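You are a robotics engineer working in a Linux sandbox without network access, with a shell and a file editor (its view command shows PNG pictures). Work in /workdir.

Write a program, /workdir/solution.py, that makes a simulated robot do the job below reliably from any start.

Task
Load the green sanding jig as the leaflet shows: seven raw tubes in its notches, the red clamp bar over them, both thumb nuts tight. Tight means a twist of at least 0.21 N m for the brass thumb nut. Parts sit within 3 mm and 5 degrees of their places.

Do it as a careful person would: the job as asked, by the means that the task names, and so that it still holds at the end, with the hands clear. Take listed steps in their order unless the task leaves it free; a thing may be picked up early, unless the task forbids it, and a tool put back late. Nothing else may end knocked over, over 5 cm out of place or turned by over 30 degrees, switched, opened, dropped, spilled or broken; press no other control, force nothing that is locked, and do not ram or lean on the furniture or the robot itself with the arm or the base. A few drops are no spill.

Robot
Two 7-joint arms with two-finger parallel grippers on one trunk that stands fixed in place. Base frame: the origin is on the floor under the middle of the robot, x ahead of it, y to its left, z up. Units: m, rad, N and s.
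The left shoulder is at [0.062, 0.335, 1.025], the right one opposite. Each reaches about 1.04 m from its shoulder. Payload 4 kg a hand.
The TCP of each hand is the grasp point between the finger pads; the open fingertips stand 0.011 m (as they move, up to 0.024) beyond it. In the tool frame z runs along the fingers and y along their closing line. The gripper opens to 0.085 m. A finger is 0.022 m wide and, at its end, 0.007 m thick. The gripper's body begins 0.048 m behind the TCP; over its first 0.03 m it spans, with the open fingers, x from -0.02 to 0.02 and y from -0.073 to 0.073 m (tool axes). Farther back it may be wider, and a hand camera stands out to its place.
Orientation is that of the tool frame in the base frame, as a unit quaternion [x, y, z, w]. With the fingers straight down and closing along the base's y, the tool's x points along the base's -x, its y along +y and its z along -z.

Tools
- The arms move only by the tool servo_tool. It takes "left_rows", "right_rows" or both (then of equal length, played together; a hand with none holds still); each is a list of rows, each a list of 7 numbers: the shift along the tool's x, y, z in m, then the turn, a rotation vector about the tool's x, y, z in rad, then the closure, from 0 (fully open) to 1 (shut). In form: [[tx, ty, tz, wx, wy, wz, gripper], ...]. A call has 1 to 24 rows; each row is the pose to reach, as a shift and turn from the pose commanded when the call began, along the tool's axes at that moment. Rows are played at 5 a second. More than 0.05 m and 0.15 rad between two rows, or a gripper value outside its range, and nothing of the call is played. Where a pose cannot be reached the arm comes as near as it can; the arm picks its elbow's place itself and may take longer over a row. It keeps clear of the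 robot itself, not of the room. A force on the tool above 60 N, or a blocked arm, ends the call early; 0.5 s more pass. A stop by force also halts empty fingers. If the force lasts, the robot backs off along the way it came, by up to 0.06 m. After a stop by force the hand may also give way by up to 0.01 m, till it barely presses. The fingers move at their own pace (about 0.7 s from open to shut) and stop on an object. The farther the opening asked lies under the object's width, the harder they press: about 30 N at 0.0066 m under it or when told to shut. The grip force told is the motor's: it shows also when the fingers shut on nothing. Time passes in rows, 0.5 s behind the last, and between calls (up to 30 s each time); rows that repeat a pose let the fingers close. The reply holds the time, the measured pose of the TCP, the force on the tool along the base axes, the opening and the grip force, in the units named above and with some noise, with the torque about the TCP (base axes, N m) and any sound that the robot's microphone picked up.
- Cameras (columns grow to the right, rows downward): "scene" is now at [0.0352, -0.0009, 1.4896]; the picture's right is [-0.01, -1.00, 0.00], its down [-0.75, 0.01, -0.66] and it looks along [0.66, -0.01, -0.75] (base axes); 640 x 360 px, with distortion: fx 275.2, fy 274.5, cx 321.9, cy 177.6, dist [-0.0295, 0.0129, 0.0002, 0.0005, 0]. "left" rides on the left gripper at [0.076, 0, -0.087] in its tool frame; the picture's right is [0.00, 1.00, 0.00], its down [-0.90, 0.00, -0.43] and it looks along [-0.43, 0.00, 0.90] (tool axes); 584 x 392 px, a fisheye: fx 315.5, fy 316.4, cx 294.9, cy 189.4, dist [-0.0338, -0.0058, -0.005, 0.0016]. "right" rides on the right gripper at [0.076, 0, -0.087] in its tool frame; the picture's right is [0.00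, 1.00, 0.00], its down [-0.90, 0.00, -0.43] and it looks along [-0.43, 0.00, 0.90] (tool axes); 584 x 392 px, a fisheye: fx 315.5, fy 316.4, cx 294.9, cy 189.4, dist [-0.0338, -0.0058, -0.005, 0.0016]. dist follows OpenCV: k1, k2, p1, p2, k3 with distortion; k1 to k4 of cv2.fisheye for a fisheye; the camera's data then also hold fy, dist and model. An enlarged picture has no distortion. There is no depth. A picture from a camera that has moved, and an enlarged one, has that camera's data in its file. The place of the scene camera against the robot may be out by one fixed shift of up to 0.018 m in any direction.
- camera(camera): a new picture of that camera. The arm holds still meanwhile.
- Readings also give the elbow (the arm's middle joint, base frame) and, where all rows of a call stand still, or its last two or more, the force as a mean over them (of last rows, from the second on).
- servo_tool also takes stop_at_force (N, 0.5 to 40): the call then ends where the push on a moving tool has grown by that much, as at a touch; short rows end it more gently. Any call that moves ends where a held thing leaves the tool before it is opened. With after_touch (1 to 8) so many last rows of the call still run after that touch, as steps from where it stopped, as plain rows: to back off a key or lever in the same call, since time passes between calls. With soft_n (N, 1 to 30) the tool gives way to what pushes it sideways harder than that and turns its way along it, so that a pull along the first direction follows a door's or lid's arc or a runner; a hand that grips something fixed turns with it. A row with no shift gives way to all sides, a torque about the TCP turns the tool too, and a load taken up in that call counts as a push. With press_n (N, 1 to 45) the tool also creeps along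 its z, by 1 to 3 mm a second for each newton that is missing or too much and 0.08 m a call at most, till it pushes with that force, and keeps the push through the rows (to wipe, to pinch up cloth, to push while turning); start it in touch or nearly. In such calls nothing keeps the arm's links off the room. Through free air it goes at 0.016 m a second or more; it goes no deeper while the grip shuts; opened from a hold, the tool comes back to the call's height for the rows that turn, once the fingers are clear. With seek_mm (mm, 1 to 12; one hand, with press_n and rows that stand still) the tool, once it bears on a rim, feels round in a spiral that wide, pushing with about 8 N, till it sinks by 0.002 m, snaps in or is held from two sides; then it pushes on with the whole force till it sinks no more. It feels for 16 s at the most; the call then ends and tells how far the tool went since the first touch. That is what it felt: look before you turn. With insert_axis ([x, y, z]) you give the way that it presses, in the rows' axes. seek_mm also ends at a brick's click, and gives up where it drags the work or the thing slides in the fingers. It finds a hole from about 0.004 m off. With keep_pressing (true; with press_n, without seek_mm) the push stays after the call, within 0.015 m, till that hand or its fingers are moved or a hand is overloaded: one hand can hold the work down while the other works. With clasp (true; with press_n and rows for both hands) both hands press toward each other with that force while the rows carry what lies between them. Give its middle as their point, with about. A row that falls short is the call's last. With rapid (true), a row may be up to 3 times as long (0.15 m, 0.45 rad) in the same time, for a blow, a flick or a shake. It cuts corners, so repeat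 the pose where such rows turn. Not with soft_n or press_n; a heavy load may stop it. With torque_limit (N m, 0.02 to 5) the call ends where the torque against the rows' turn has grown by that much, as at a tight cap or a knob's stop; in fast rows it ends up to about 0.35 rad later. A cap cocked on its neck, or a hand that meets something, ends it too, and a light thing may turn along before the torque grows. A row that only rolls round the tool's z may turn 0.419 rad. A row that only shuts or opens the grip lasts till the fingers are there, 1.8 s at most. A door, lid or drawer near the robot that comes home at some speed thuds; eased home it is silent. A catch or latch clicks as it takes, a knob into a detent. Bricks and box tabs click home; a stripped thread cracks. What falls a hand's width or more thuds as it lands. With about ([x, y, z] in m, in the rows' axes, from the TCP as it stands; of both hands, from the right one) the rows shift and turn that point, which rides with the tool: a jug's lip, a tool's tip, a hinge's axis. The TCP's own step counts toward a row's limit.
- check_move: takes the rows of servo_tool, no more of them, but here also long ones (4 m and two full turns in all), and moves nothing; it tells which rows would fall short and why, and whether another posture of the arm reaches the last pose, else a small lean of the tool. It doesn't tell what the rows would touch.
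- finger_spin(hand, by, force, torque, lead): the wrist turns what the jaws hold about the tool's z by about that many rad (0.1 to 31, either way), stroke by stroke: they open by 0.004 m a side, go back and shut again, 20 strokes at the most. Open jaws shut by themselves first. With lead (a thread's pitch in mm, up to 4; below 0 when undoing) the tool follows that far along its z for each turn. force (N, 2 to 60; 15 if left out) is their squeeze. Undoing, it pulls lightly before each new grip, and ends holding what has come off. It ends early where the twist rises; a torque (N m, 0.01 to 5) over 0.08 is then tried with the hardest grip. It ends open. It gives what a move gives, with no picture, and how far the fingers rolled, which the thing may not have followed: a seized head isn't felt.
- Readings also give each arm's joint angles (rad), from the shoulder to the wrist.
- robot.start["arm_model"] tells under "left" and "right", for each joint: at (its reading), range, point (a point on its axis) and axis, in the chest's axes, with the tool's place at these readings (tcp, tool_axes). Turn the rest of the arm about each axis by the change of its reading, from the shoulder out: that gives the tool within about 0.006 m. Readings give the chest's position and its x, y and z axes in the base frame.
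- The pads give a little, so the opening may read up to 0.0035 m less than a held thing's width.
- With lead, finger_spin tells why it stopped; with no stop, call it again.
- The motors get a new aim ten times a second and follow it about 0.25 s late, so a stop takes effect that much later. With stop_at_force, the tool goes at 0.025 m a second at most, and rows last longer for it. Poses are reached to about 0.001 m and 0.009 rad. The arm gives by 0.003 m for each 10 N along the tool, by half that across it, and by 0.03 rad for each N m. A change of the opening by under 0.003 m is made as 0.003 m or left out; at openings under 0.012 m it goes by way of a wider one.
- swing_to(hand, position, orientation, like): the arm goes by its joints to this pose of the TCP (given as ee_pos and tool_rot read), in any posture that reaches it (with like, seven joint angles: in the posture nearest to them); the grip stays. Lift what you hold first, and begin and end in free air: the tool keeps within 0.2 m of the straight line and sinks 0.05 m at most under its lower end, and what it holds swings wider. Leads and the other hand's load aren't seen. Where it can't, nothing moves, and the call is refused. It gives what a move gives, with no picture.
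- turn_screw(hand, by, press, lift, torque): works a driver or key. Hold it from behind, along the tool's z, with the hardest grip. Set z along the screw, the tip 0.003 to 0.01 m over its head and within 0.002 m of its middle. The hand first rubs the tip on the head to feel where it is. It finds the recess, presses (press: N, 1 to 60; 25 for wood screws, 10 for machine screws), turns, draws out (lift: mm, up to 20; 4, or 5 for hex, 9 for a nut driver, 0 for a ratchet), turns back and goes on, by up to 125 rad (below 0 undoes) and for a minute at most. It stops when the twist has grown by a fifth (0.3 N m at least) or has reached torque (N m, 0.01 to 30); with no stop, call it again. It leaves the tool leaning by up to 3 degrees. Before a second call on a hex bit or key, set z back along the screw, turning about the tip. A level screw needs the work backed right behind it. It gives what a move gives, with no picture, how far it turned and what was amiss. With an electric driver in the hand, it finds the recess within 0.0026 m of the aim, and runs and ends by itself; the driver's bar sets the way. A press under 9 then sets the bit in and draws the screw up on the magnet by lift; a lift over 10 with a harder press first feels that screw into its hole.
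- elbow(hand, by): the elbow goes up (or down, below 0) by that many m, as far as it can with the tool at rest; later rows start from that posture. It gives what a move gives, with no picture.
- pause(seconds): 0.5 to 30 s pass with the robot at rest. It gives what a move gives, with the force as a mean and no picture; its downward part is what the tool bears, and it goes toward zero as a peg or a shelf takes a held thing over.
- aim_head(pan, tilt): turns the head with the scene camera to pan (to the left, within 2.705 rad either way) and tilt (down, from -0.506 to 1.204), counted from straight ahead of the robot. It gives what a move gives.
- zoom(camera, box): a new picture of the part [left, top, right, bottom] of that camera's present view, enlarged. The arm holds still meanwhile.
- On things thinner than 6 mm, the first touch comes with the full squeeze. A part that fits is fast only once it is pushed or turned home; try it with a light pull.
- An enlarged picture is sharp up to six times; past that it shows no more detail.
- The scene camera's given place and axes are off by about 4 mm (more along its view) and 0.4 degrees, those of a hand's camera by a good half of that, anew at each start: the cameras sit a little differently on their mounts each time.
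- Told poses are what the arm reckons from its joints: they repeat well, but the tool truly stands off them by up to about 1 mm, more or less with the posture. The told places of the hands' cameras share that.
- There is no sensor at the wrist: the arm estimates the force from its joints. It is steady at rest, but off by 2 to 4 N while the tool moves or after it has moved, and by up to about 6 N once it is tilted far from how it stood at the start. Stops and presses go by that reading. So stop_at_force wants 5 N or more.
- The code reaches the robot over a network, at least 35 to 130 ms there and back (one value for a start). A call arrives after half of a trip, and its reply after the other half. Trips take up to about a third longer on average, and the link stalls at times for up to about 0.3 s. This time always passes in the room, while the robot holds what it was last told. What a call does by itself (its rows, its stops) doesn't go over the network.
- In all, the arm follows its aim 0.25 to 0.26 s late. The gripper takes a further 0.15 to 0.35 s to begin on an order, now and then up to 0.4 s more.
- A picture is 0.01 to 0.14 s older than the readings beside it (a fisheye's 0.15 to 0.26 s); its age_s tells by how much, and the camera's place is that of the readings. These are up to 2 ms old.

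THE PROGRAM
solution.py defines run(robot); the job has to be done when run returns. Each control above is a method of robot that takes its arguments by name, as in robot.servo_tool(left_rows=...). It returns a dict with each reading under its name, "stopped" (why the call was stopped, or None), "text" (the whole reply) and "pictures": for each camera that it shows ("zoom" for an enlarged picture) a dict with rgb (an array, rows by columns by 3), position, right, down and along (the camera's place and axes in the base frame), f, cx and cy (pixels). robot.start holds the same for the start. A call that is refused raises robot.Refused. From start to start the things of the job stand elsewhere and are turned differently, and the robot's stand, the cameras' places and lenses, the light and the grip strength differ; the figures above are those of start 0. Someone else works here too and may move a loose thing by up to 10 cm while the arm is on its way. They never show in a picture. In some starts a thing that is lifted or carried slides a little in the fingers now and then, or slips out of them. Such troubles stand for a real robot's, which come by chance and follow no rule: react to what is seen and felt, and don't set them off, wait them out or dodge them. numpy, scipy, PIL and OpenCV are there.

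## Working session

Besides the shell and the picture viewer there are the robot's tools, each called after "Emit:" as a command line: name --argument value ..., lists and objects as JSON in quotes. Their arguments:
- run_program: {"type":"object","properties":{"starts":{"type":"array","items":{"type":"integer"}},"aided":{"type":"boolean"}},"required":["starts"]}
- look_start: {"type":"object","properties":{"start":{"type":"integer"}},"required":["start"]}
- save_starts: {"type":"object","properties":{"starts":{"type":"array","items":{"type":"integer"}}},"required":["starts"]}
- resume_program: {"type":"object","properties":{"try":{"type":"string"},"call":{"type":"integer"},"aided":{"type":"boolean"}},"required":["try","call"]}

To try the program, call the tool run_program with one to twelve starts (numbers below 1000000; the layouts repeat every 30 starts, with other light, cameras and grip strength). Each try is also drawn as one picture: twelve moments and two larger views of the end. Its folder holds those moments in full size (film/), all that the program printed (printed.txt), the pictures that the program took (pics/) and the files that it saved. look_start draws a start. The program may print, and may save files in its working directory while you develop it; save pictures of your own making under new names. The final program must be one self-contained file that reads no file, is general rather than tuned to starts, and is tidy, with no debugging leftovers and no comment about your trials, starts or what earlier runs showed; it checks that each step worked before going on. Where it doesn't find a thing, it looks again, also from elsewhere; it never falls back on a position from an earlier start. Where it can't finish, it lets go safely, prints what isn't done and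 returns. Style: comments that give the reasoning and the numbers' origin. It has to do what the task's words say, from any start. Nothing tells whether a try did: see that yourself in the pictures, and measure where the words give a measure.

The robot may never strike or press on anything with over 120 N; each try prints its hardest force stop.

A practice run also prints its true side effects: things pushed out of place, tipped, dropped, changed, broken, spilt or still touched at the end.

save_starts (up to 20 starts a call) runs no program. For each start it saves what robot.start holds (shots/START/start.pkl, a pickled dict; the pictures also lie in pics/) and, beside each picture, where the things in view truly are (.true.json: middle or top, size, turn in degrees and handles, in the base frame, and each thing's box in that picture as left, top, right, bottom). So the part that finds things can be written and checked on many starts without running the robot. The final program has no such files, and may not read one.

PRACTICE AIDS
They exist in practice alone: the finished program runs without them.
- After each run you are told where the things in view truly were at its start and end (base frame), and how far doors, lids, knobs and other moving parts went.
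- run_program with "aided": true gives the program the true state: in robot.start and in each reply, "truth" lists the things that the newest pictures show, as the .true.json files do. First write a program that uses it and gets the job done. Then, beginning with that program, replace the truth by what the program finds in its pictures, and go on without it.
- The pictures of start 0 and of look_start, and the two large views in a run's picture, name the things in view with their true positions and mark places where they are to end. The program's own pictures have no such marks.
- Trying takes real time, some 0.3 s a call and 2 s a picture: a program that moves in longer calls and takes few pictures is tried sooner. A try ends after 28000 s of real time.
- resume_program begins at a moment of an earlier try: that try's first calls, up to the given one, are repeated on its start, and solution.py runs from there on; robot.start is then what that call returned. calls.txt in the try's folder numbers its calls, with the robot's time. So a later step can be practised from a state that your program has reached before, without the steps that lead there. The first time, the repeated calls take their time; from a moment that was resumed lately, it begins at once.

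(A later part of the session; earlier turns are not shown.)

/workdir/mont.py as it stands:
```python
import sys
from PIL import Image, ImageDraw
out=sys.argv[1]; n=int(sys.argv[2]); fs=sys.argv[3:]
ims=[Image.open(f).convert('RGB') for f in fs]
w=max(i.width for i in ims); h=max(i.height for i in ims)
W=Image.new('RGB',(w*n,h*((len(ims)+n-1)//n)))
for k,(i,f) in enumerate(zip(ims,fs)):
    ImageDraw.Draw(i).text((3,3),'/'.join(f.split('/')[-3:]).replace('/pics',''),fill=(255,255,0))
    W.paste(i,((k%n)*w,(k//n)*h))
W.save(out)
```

View /workdir/tmp/m.png

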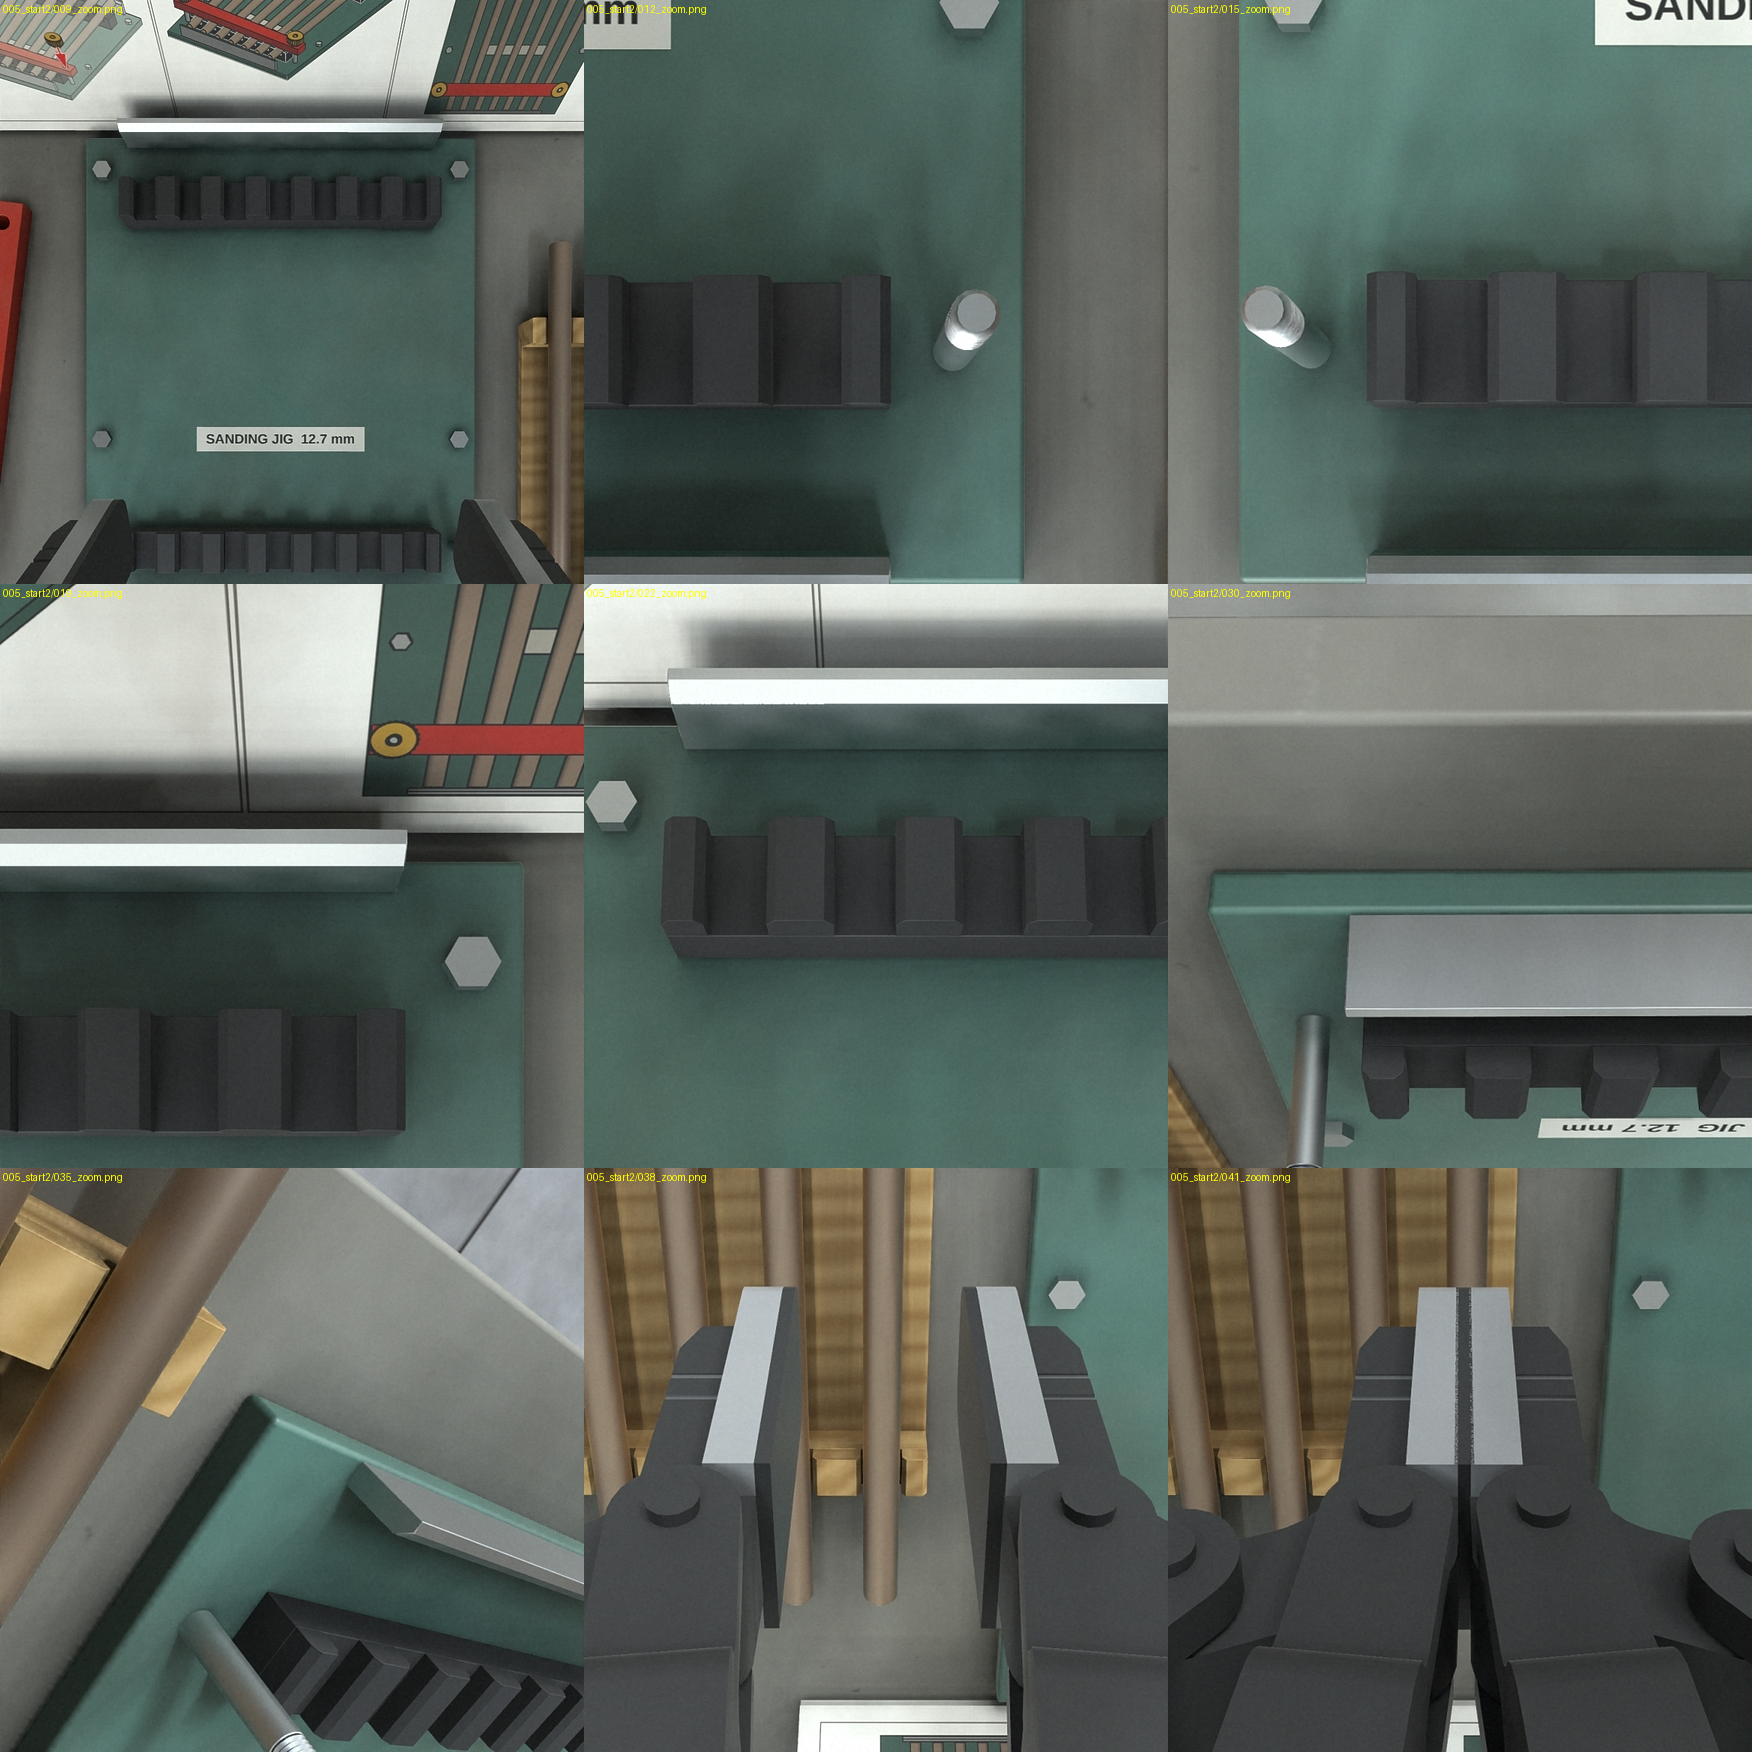

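```bash
cd /workdir; cat > dev.py <<'EOF'
import json, numpy as np, cv2, glob
from PIL import Image
def load(path):
    path=path.replace('.png','').replace('.json','')
    d=json.load(open(path+'.json'))
    d={k:(np.array(v) if isinstance(v,list) else v) for k,v in d.items()}
    d['rgb']=np.array(Image.open(path+'.png').convert('RGB'))
    return d
def axes(p): return np.array([p['right'],p['down'],p['along']])
def ray(p,u,v):
    x=(u-p['cx'])/p['f']; y=(v-p['cy'])/p.get('fy',p['f'])
    if p.get('model')=='fisheye':
        x,y=cv2.fisheye.undistortPoints(np.array([[[x,y]]]),np.eye(3),p['dist'])[0,0]
    elif p.get('model')=='radial':
        x,y=cv2.undistortPoints(np.array([[[x,y]]]),np.eye(3),p['dist'])[0,0]
    d=np.array([x,y,1])@axes(p); return d/np.linalg.norm(d)
def tri(*obs):
    A=np.zeros((3,3));b=np.zeros(3);Ms=[]
    for p,u,v in obs:
        d=ray(p,u,v);M=np.eye(3)-np.outer(d,d);A+=M;b+=M@p['position'];Ms.append((M,p['position']))
    X=np.linalg.solve(A,b)
    return np.round(X*1000,1),[round(1000*float(np.linalg.norm(M@(X-c))),2) for M,c in Ms]
def onz(p,u,v,z):
    d=ray(p,u,v);return np.round(1000*(p['position']+d*(z-p['position'][2])/d[2]),1)
EOF
python3 -c "
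from dev import *
P={i:load(f'runs/005_start2/pics/{i:03d}_zoom') for i in (9,12,15,19,22,30,35,38,41)}
Q=load('runs/004_start2/pics/015_zoom')
def m(i,u,v): return (P[i],u%584,v%584)
for i in P: print(i,{k:v for k,v in P[i].items() if k!='rgb'})
print('bolt NR',tri(m(9,459.3,439),m(12,969,7),m(38,1066.5,1294.5),(Q,101,327)))
print('bolt FR',tri(m(9,459.5,169),m(19,473,961)))
print('bolt FL',tri(m(9,101.5,169),m(22,611,801)))
print('bolt NL',tri(m(9,101.5,438.7),m(15,1297,3)))
print('stud R',tri(m(12,976.5,312),(Q,16,211)))
print('far stop top outer R',tri(m(9,442.5,118.5),m(19,407,830)))
print('far stop top outer L',tri(m(9,117.5,118.5),m(22,668,668)))
print('far stop top inner R',tri(m(9,443,123),m(19,407,844)))
print('far stop top inner L',tri(m(9,117.5,123),m(22,668,679.5)))
print('far stop bevel low R',tri(m(9,441,132),m(19,403,866)))
print('far stop bevel low L',tri(m(9,119,132),m(22,672,704)))
print('far stop foot R',tri(m(9,434,148),m(19,396,892)))
print('far stop foot L',tri(m(9,126,148),m(22,686,749)))
print('plate FR',tri(m(9,474.5,139),m(19,523,863)))
print('plate NR',tri(m(12,1023,582),m(30,1210,912),m(35,278,1418),(Q,16,30)))
print('near stop top outer R',tri(m(30,1346,1009),m(35,413,1522),(Q,70,33)))
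"

```

```text
9 {'position': array([0.6528, 0.0205, 1.0623]), 'right': array([ 6.0e-04, -1.0e+00,  1.2e-03]), 'down': array([-1.0e+00, -6.0e-04,  3.5e-03]), 'along': array([-0.0035, -0.0012, -1.    ]), 'f': 481.4, 'cx': 291.5, 'cy': 432.0, 'age_s': 0.214}
12 {'position': array([ 0.5526, -0.0694,  0.9625]), 'right': array([ 1.0e-04, -1.0e+00,  1.1e-03]), 'down': array([-1.e+00, -1.e-04,  3.e-03]), 'along': array([-0.003 , -0.0011, -1.    ]), 'f': 1050.8, 'cx': 291.3, 'cy': 474.9, 'age_s': 0.213}
15 {'position': array([0.5523, 0.1102, 0.9613]), 'right': array([ 2.0e-04, -1.0e+00,  1.2e-03]), 'down': array([-1.0e+00, -2.0e-04,  3.6e-03]), 'along': array([-0.0036, -0.0012, -1.    ]), 'f': 1050.8, 'cx': 291.3, 'cy': 474.9, 'age_s': 0.213}
19 {'position': array([ 0.7725, -0.0492,  0.9618]), 'right': array([ 0.001, -1.   ,  0.001]), 'down': array([-1.    , -0.001 ,  0.0035]), 'along': array([-0.0035, -0.001 , -1.    ]), 'f': 991.8, 'cx': 291.4, 'cy': 613.5, 'age_s': 0.191}
22 {'position': array([0.6948, 0.0802, 0.9661]), 'right': array([ 0.0017, -1.    , -0.0028]), 'down': array([-0.9878, -0.0011, -0.1559]), 'along': array([ 0.1559,  0.003 , -0.9878]), 'f': 991.8, 'cx': 291.4, 'cy': 613.5, 'age_s': 0.214}
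30 {'position': array([ 0.3572, -0.0497,  0.8593]), 'right': array([0.0018, 1.    , 0.0033]), 'down': array([ 0.4142, -0.0038,  0.9102]), 'along': array([ 9.102e-01, -3.000e-04, -4.142e-01]), 'f': 1050.8, 'cx': 291.3, 'cy': 474.9, 'age_s': 0.192}
35 {'position': array([ 0.4894, -0.2384,  0.8807]), 'right': array([-0.5674,  0.6303,  0.53  ]), 'down': array([0.7437, 0.1159, 0.6584]), 'along': array([ 0.3536,  0.7676, -0.5345]), 'f': 1050.8, 'cx': 291.3, 'cy': 474.9, 'age_s': 0.212}
38 {'position': array([ 0.475 , -0.1497,  1.0374]), 'right': array([-0.0017,  1.    ,  0.0014]), 'down': array([9.006e-01, 9.000e-04, 4.347e-01]), 'along': array([ 0.4347,  0.0019, -0.9006]), 'f': 1024.4, 'cx': 291.3, 'cy': 33.2, 'age_s': 0.2}
41 {'position': array([ 0.475 , -0.1497,  1.0375]), 'right': array([-0.0016,  1.    ,  0.0015]), 'down': array([9.006e-01, 8.000e-04, 4.345e-01]), 'along': array([ 0.4345,  0.002 , -0.9006]), 'f': 1024.4, 'cx': 291.3, 'cy': 33.2, 'age_s': 0.189}
bolt NR (array([646.9, -87.7, 750.6]), [0.95, 1.03, 0.82, 0.95])
bolt FR (array([822.1, -88.3, 750.3]), [0.24, 0.24])
bolt FL (array([819.3, 141.3, 755.8]), [0.6, 0.6])
bolt NL (array([647. , 143.2, 749. ]), [0.56, 0.56])
stud R (array([578.2, -85.7, 794.8]), [0.13, 0.13])
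far stop top outer R (array([843.9, -72.1, 767. ]), [0.13, 0.13])
far stop top outer L (array([841.3, 125.6, 771.3]), [0.61, 0.61])
far stop top inner R (array([840.9, -72.2, 767.5]), [0.25, 0.25])
far stop top inner L (array([838.5, 125.5, 771.5]), [0.57, 0.57])
far stop bevel low R (array([837.6, -71.9, 764. ]), [0.41, 0.41])
far stop bevel low L (array([833.4, 124.8, 770.6]), [0.4, 0.4])
far stop foot R (array([837.4, -72.3, 747.7]), [0.51, 0.51])
far stop foot L (array([828.7, 123.4, 761.9]), [0.22, 0.22])
plate FR (array([ 844.9, -100.2,  744.6]), [0.18, 0.18])
plate NR (array([529.4, -97.7, 749.3]), [2.08, 0.29, 1.42, 1.53])
near stop top outer R (array([530.4, -70.4, 769.7]), [0.61, 0.34, 0.58])
```

```bash
cd /workdir; python3 -c "
from PIL import Image
W=Image.new('RGB',(1280,1440))
for k,f in enumerate(['shots/24/pics/000_scene.png','runs/004_start2/pics/004_scene.png']):
    W.paste(Image.open(f).resize((1280,720),Image.LANCZOS),(0,720*k))
W.save('tmp/m.png')
"
```

```text
(no output)
```

View /workdir/tmp/m.png

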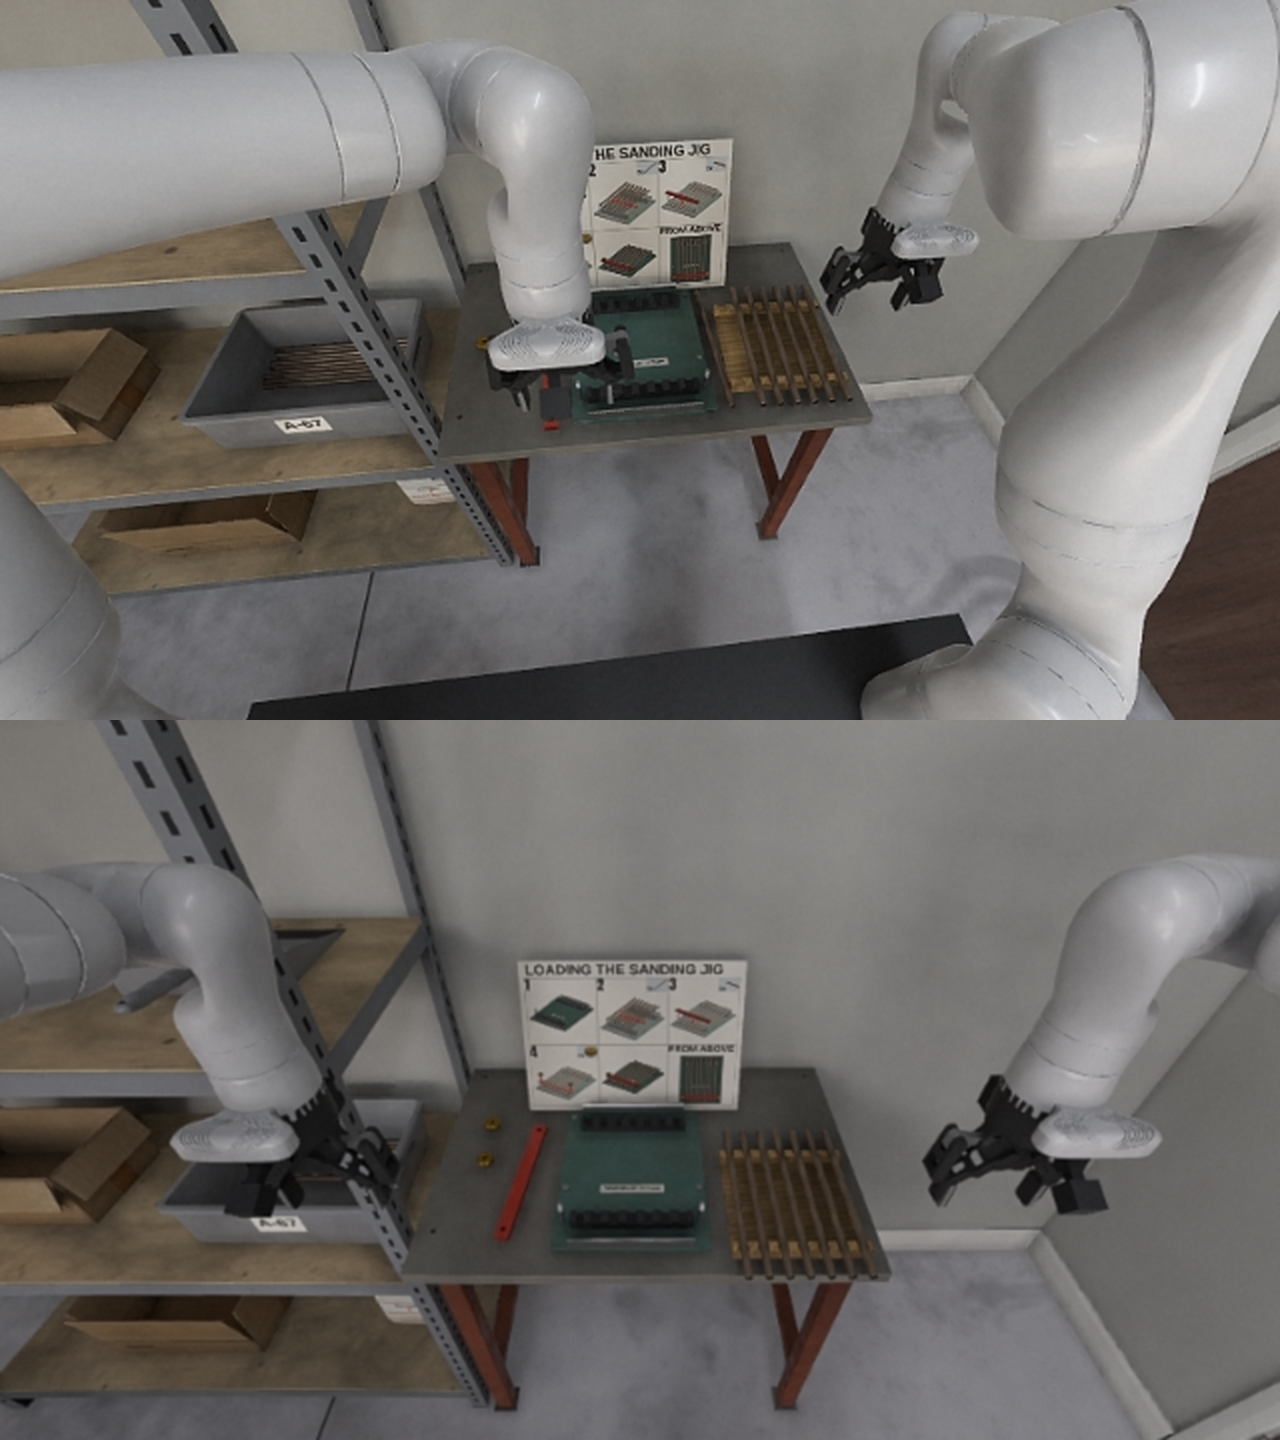

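```bash
cd /workdir; python3 -c "
from dev import *
A=load('shots/24/pics/000_scene'); B=load('runs/004_start2/pics/004_scene')
for n,u,v,z in [('foot',512,565,0),('tFL',440,457,.74),('tFR',870,417,.74),('tBL',467,265,.74),('tBR',790,243,.74),('jigFL',572,420,.75),('jigFR',718,407,.75)]:
    print(n,onz(A,u/2,v/2,z))
for n,u,v,z in [('foot',488,1405,0),('tFL',403,1272,.74),('tFR',890,1274,.74),('tBL',468,1069,.74),('tBR',815,1069,.74),('jigFL',552,1248,.75),('jigFR',710,1248,.75),('leaflet',530,1109,.74),('leaflet',740,1109,.74)]:
    print(n,onz(B,u/2,(v-720)/2,z))
for z in (1.2,1.25,1.3,1.35): print(z,onz(B,185/2,0,z), onz(B,100/2,0,z))
print(onz(B,440/2,(1240-720)/2,0.7),onz(B,400/2,(1240-720)/2,0.7))
"
python3 mont.py tmp/m.png 3 shots/{6,16,24,29,21,23,27,18,26}/pics/000_right.png
```

```text
foot [537.2 312.4   0. ]
tFL [474.4 279.9 740. ]
tFR [ 472.1 -456.   740. ]
tBL [966.  290.6 740. ]
tBR [ 963.5 -460.2  740. ]
jigFL [516.9  60.5 750. ]
jigFR [ 516.  -193.2  750. ]
foot [549.5 389.4   0. ]
tFL [485.2 367.5 740. ]
tFR [ 481.3 -375.2  740. ]
tBL [975.4 387.2 740. ]
tBR [ 974.6 -378.7  740. ]
jigFL [521.6 142.7 750. ]
jigFR [ 521.5 -103.8  750. ]
leaflet [847.2 229.5 740. ]
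leaflet [ 846.8 -195.6  740. ]
1.2 [2724.6 1916.9 1200. ] [2713.2 2260.9 1200. ]
1.25 [2283.3 1601.3 1250. ] [2273.8 1888.7 1250. ]
1.3 [1841.9 1285.7 1300. ] [1834.3 1516.4 1300. ]
1.35 [1400.5  970.1 1350. ] [1394.8 1144.2 1350. ]
[567.9 343.5 700. ] [567.5 411.5 700. ]
```

View /workdir/tmp/m.png

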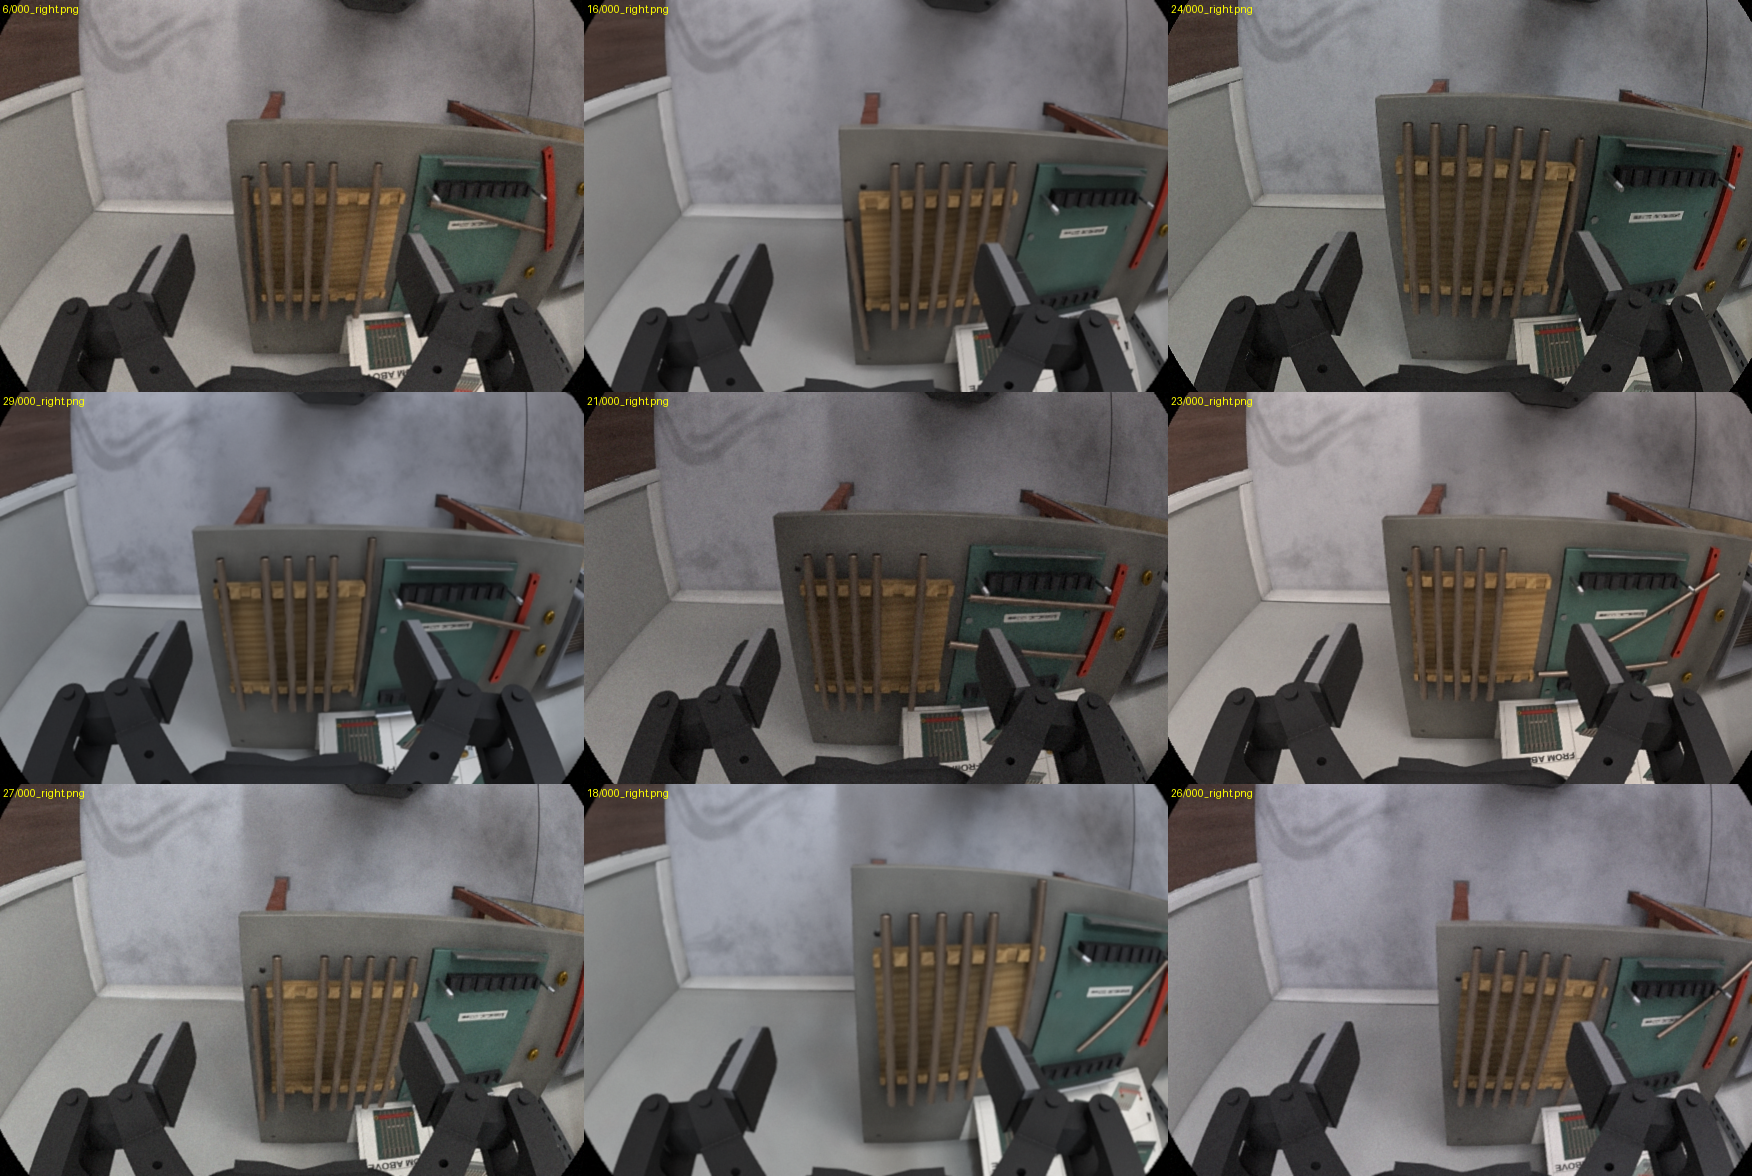

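```bash
cd /workdir; cat >> dev.py <<'EOF'
def proj(p,X):
    X=np.asarray(X,float); c=(X-p['position'])@axes(p).T
    x,y=c[...,0]/c[...,2],c[...,1]/c[...,2]
    if p.get('model')=='fisheye':
        r=np.hypot(x,y)+1e-12;t=np.arctan(r);k=p['dist']
        s=t*(1+k[0]*t**2+k[1]*t**4+k[2]*t**6+k[3]*t**8)/r;x,y=x*s,y*s
    elif p.get('model')=='radial':
        k=p['dist'];r2=x*x+y*y;s=1+k[0]*r2+k[1]*r2**2+k[4]*r2**3
        x,y=x*s+2*k[2]*x*y+k[3]*(r2+2*x*x),y*s+k[2]*(r2+2*y*y)+2*k[3]*x*y
    return np.stack([x*p['f']+p['cx'],y*p.get('fy',p['f'])+p['cy']],-1)
def ortho(p,x0,x1,y0,y1,z,res=0.001):
    X,Y=np.meshgrid(np.arange(x1,x0,-res),np.arange(y1,y0,-res),indexing='ij')
    uv=proj(p,np.stack([X,Y,np.full_like(X,z)],-1)).astype(np.float32)
    return cv2.remap(p['rgb'],uv[...,0],uv[...,1],cv2.INTER_LINEAR),X,Y
EOF
python3 -c "
from dev import *
ims=[]
for i in range(30):
    p=load(f'shots/{i}/pics/000_scene')
    im,X,Y=ortho(p,.45,1.0,-.5,.55,.75,.003)
    f=im.astype(float)
    g=(f[...,1]-f[...,0])/(f.sum(-1)+10)
    m=(g>0.05)&(X<0.86)
    m=cv2.morphologyEx(m.astype(np.uint8),cv2.MORPH_OPEN,np.ones((3,3)))>0
    r=cv2.minAreaRect(np.stack([X[m],Y[m]],-1).astype(np.float32))
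    print(i,np.round(r[0],3),np.round(r[1],3),round(r[2],1))
    ims.append(np.clip(f*1.5,0,255).astype(np.uint8))
Image.fromarray(np.vstack([np.hstack(ims[5*k:5*k+5]) for k in range(6)])).save('tmp/m.png')
"
```

```text
0 [ 0.709 -0.083] [0.156 0.294] 90.0
1 [0.679 0.03 ] [0.249 0.312] 90.0
2 [0.675 0.022] [0.313 0.25 ] 0.7
3 [ 0.689 -0.017] [0.252 0.315] 90.0
4 [0.682 0.018] [0.249 0.318] 90.0
5 [ 0.663 -0.029] [0.246 0.315] 90.0
6 [0.674 0.02 ] [0.249 0.309] 90.0
7 [0.678 0.003] [0.249 0.315] 90.0
8 [0.679 0.094] [0.33  0.258] 0.0
9 [0.667 0.06 ] [0.249 0.312] 90.0
10 [0.673 0.023] [0.255 0.324] 90.0
11 [0.67 0.07] [0.252 0.312] 90.0
12 [0.712 0.139] [0.252 0.294] 90.0
13 [0.678 0.019] [0.246 0.291] 90.0
14 [ 0.72  -0.017] [0.252 0.279] 90.0
15 [0.663 0.037] [0.246 0.303] 90.0
16 [0.663 0.08 ] [0.243 0.303] 90.0
17 [0.678 0.04 ] [0.246 0.309] 90.0
18 [0.674 0.019] [0.315 0.246] 0.0
19 [0.656 0.075] [0.243 0.297] 90.0
20 [0.717 0.088] [0.279 0.251] 1.3
21 [ 0.667 -0.029] [0.246 0.306] 90.0
22 [0.721 0.082] [0.258 0.276] 90.0
23 [ 0.669 -0.008] [0.246 0.279] 90.0
24 [ 0.668 -0.066] [0.251 0.311] 89.2
25 [ 0.664 -0.021] [0.249 0.324] 90.0
26 [0.718 0.133] [0.282 0.252] -0.0
27 [0.682 0.029] [0.249 0.318] 90.0
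28 [0.682 0.094] [0.246 0.306] 90.0
29 [0.695 0.127] [0.327 0.258] 0.0
```

View /workdir/tmp/m.png

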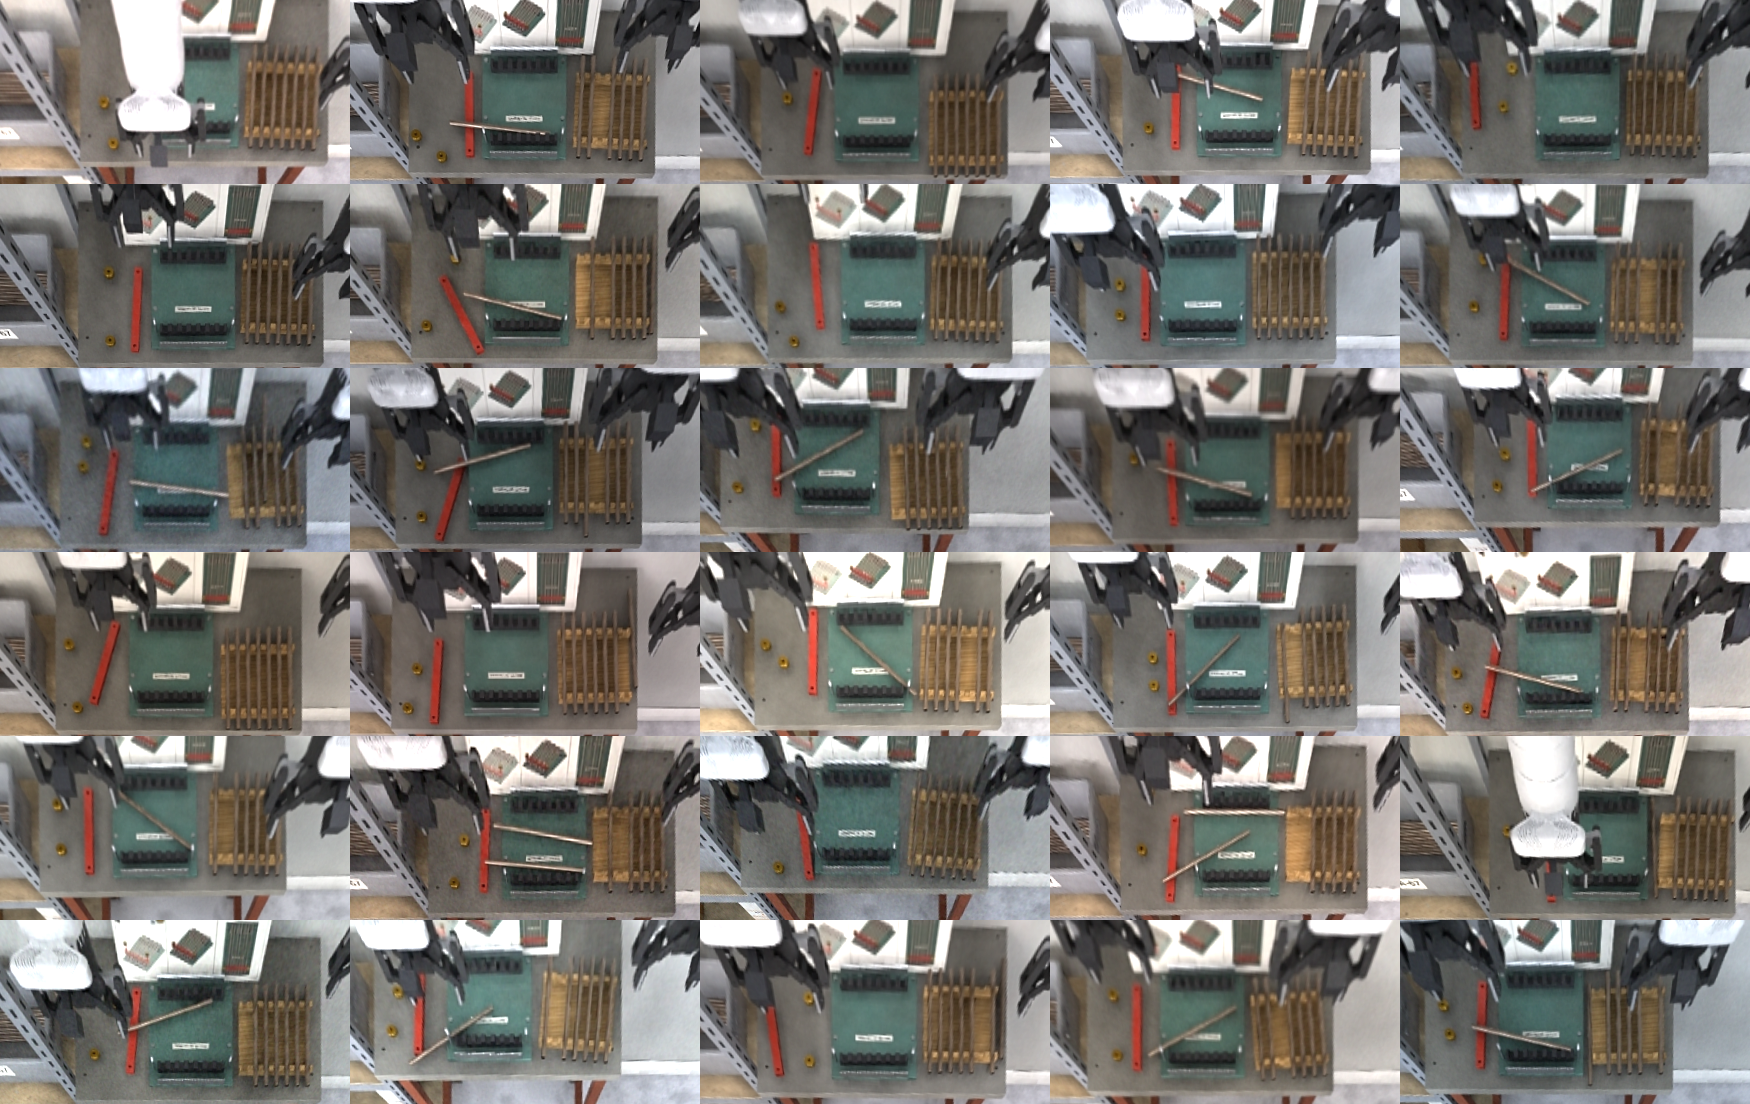

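```bash
cd /workdir
cat > base.py <<'EOF'
import numpy as np, pickle, cv2
from scipy.spatial.transform import Rotation as Rot

def attitude(heading=0.0, tilt=0.0, roll=0.0):
    return Rot.from_euler('ZXY', [heading, roll, -tilt]) * Rot.from_euler('x', np.pi)

class Arm:
    def __init__(s, robot, name):
        s.r, s.n, s.g = robot, name, 0.0
        s.read(robot.start)
    def read(s, o):
        n=s.n
        s.p=np.array(o[n+'_ee_pos']); s.R=Rot.from_quat(o[n+'_tool_rot']); s.q=np.array(o[n+'_joint angles']); s.gap=o[n+'_finger_gap']; s.f=np.array(o[n+'_force']); s.elbow=o[n+'_elbow']
        s.last=o
        return o
    def go(s, p, R=None, gap=None, step=0.04, **kw):
        R = s.R if R is None else R
        if gap is not None: s.g=float(np.clip(1-gap/0.085,0,1))
        p=np.array(p,float)
        d = s.R.inv().apply(p-s.p); w = (s.R.inv()*R).as_rotvec()
        n = int(max(np.linalg.norm(d)/step, np.linalg.norm(w)/0.14, 0))+1
        assert n<=24
        rows = [list(d*(i+1)/n)+list(w*(i+1)/n)+[s.g] for i in range(n)]
        if len(rows)<23: rows += rows[-1:]*2
        o = s.read(s.r.servo_tool(**{s.n+'_rows': rows}, **kw))
        print(s.n, np.round(p,4), o['stopped'], 'err',np.round((s.p-p)*1000,1), np.round((s.R*R.inv()).as_rotvec(),4), s.q, s.elbow, s.gap, s.f, o['text'].split('clock')[0])
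        return o
    def grip(s,gap):
        s.g=float(np.clip(1-gap/0.085,0,1))
        o=s.read(s.r.servo_tool(**{s.n+'_rows': [[0,0,0,0,0,0,s.g]]}))
        print('grip',gap,s.gap,o[s.n+'_grasp_force'],o['stopped'],s.f,o['text'].split('clock')[0])
        return o
    def view(s, cam, R):
        return s.go(np.array(cam)-R.apply([0.076,0,-0.087]),R)
    def shot(s,*boxes):
        for b in boxes: o=s.r.zoom(camera=s.n, box=b)
        return o
EOF
cat base.py > solution.py; cat >> solution.py <<'EOF'
def run(robot):
    L, R = Arm(robot,'left'), Arm(robot,'right')
    J=np.array([0.685,0.028,0.75])
    L.go([0.40,0.25,1.05],attitude(-1.57)); L.go([0.42,0.25,1.05],attitude(0,0.3))
    R.go([0.45,-0.25,1.05],attitude(1.57)); R.go([0.45,-0.30,1.05],attitude(0,0.3))
    W=[145,20,445,260]
    for A,sg in ((R,1),(L,-1)):
        for off,h,t,r in [((0,0,.30),0,.44,0),((-.08,-.1*sg,.22),0,.6,.3*sg),((-0.0,0.0,.22),0,.44,0),((-.12,0,.2),0,.9,0),((0,0,.28),.8*sg,.44,0),((0.0,0,.28),1.57*sg,.44,0),((-0.06,-.1*sg,.25),1.57*sg,.7,0),((0,0,.28),0.3*sg,.44,0),((-.04,-0.1*sg,.26),-.8*sg,.2,.2*sg),((-.1,-0.1*sg,.26),-1.57*sg,0,0),((-.1,0,.26),0,.3,0)]:
            A.view(J+off,attitude(h,t,r)); A.shot(W)
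        if A is R:
            R.view([0.62,-0.24,1.02],attitude(0,.44)); R.shot(W)
            R.view([0.47,-0.13,0.87],attitude(0,1.0)); R.shot([200,60,400,260])
            R.go([0.55,-0.1,0.9],attitude(-.5,0.2))
            R.view([0.62,-0.06,0.88],attitude(-1.57,.6)); R.shot([170,10,420,260])
            R.go([0.55,-0.1,0.9],attitude(-.5,0.2))
            R.go([0.45,-0.30,1.05],attitude(0,0.3))
    L.view([0.69,0.28,0.92],attitude(0,.44)); L.shot([245,100,345,200]); L.shot(W)
    L.view([0.56,0.22,0.90],attitude(0,.44)); L.shot([245,130,345,230])
    L.go([0.6,0.27,0.80],attitude(0,1.0)); L.shot([200,60,400,260])
    for gap in (0.085,0.03,0.0127):
        L.go([0.56,0.16 if gap<0.05 else 0.3,0.80],attitude(0,0),gap=gap)
        L.go([0.56,0.16 if gap<0.05 else 0.3,0.78],attitude(0,0),gap=gap)
        L.go([0.56,0.16 if gap<0.05 else 0.3,0.78],attitude(0,0),gap=gap)
        L.go(L.p-[0,0,0.04],step=0.002,stop_at_force=6)
        print(L.p); L.read(robot.pause(seconds=0.5)); print(L.p,L.f)
        L.go(L.p+[0,0,0.04])
EOF
```

```text
(no output)
```

Emit:
run_program --starts '[2]' --aided true

```text
start 2: the program ran to its end; ended at 117 s after 82 calls; force stops 0; side effects: none; picture: runs/006_start2/film.png
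truly, at the start (base frame, m): raw tube middle [0.618, -0.334, 0.762], turned 0.0 degrees; raw tube middle [0.618, -0.303, 0.762], turned 0.0 degrees; raw tube middle [0.618, -0.272, 0.762], turned 0.0 degrees; raw tube middle [0.618, -0.241, 0.762], turned 0.0 degrees; raw tube middle [0.618, -0.21, 0.762], turned 0.0 degrees; raw tube middle [0.618, -0.179, 0.762], turned 0.0 degrees; raw tube middle [0.618, -0.148, 0.762], turned 0.0 degrees; red clamp bar middle [0.674, 0.223, 0.746], turned -7.0 degrees; brass thumb nut middle [0.804, 0.304, 0.748], turned 6.0 degrees; brass thumb nut middle [0.712, 0.298, 0.748], turned 115.0 degrees; long wooden cradle middle [0.618, -0.241, 0.751], turned 0.0 degrees; leaflet middle [0.919, 0.028, 0.885], turned -90.0 degrees
truly, at the end (base frame, m): raw tube middle [0.618, -0.312, 0.762], turned 3.0 degrees; raw tube middle [0.615, -0.28, 0.762], turned 3.0 degrees; raw tube middle [0.614, -0.249, 0.762], turned 3.0 degrees; raw tube middle [0.612, -0.218, 0.762], turned 3.0 degrees; raw tube middle [0.611, -0.187, 0.762], turned 3.0 degrees; raw tube middle [0.609, -0.155, 0.762], turned 2.0 degrees; raw tube middle [0.608, -0.125, 0.762], turned 3.0 degrees; red clamp bar middle [0.674, 0.223, 0.746], turned -7.0 degrees; brass thumb nut middle [0.804, 0.304, 0.748], turned 6.0 degrees; brass thumb nut middle [0.712, 0.298, 0.748], turned 115.0 degrees; long wooden cradle middle [0.612, -0.218, 0.751], turned 3.0 degrees; leaflet middle [0.919, 0.028, 0.885], turned -90.0 degrees
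 1.644  1.686  1.658 -1.639 -2.21 ] [0.3719, 0.049, 1.0529] 0.0853 [-2.   1.5  1. ] 
[0.5603 0.2993 0.7576]
[0.5603 0.2993 0.7576] [-1.9  1.3  1.2]
left [0.5603 0.2993 0.7976] None err [ 0.1 -0.1 -0.9] [ 0.002 -0.     0.   ] [ 0.763  1.428  1.695  1.667  1.724 -1.681 -2.218] [0.371, 0.0509, 1.079] 0.0853 [-2.3  1.  -2.3] 
left [0.56 0.16 0.8 ] None err [ 0.   0.4 -0.2] [-0.002  0.     0.004] [ 0.99   1.438  1.702  1.56   1.703 -1.703 -2.557] [0.3, -0.0119, 1.0742] 0.0305 [-1.   0.1 -1. ] 
left [0.56 0.16 0.78] None err [-1.4 -0.4  0.7] [ 0.002 -0.004 -0.004] [ 0.998  1.463  1.676  1.58   1.679 -1.67  -2.546] [0.2971, -0.015, 1.064] 0.0305 [-5.5 -0.3  3. ] 
left [0.56 0.16 0.78] None err [-1.6 -0.6  0.7] [-0.002  0.004 -0.002] [ 0.993  1.461  1.672  1.573  1.682 -1.674 -2.55 ] [0.2991, -0.014, 1.0652] 0.0305 [-10.9   0.4   3.7] 
left [0.5584 0.1594 0.7407] stopped in row 3 (left hand): the force on the tool changed by as much as was asked; the commanded pose now lies on the row's line, as far along as the tool got err [ 0.1 -0.1 39.6] [-0.002 -0.004  0.   ] [ 0.995  1.459  1.67   1.578  1.681 -1.67  -2.546] [0.298, -0.0151, 1.0651] 0.0305 [-1.2  0.2 -0.1] 
[0.5585 0.1593 0.7803]
[0.5585 0.1593 0.7804] [-1.2  0.3 -0.3]
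left [0.5585 0.1593 0.8204] None err [ 0.3  0.2 -0.1] [-0.002  0.     0.   ] [ 0.991  1.4    1.716  1.55   1.74  -1.717 -2.557] [0.298, -0.011, 1.09] 0.0305 [-1.5 -1.5 -1.4] 
left [0.56 0.16 0.8 ] None err [-0.2 -0.3  0.2] [-0.002 -0.    -0.002] [ 0.991  1.426  1.686  1.562  1.714 -1.688 -2.553] [0.2989, -0.0121, 1.08] 0.0124 [-0.5 -0.1 -1.1] 
left [0.56 0.16 0.78] None err [-0.8  0.8  0.4] [ 0.006 -0.002 -0.002] [ 0.997  1.463  1.674  1.574  1.684 -1.669 -2.548] [0.298, -0.0149, 1.064] 0.0124 [-2.7  1.9 -0.1] 
left [0.56 0.16 0.78] None err [-1.   0.5 -0.2] [-0.006 -0.004  0.006] [ 0.993  1.459  1.669  1.581  1.677 -1.669 -2.548] [0.2992, -0.0141, 1.065] 0.0119 [-5.8  3.   1.2] 
left [0.559  0.1605 0.7398] stopped in row 3 (left hand): the force on the tool changed by as much as was asked; the commanded pose now lies on the row's line, as far along as the tool got err [ 0.1 -0.4 39.4] [-0.002 -0.002  0.   ] [ 0.995  1.457  1.665  1.587  1.676 -1.662 -2.545] [0.2979, -0.014, 1.066] 0.0124 [-2.9  1.4 -0.8] 
[0.5591 0.1601 0.7792]
[0.5589 0.1602 0.7794] [-6.8  3.5  0.8]
left [0.5589 0.1602 0.8194] None err [ 2.  -0.8 -0.4] [ 0.002  0.002 -0.   ] [ 0.988  1.398  1.707  1.539  1.744 -1.712 -2.569] [0.299, -0.0101, 1.0911] 0.0124 [-1.8  1.  -2.9]
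```

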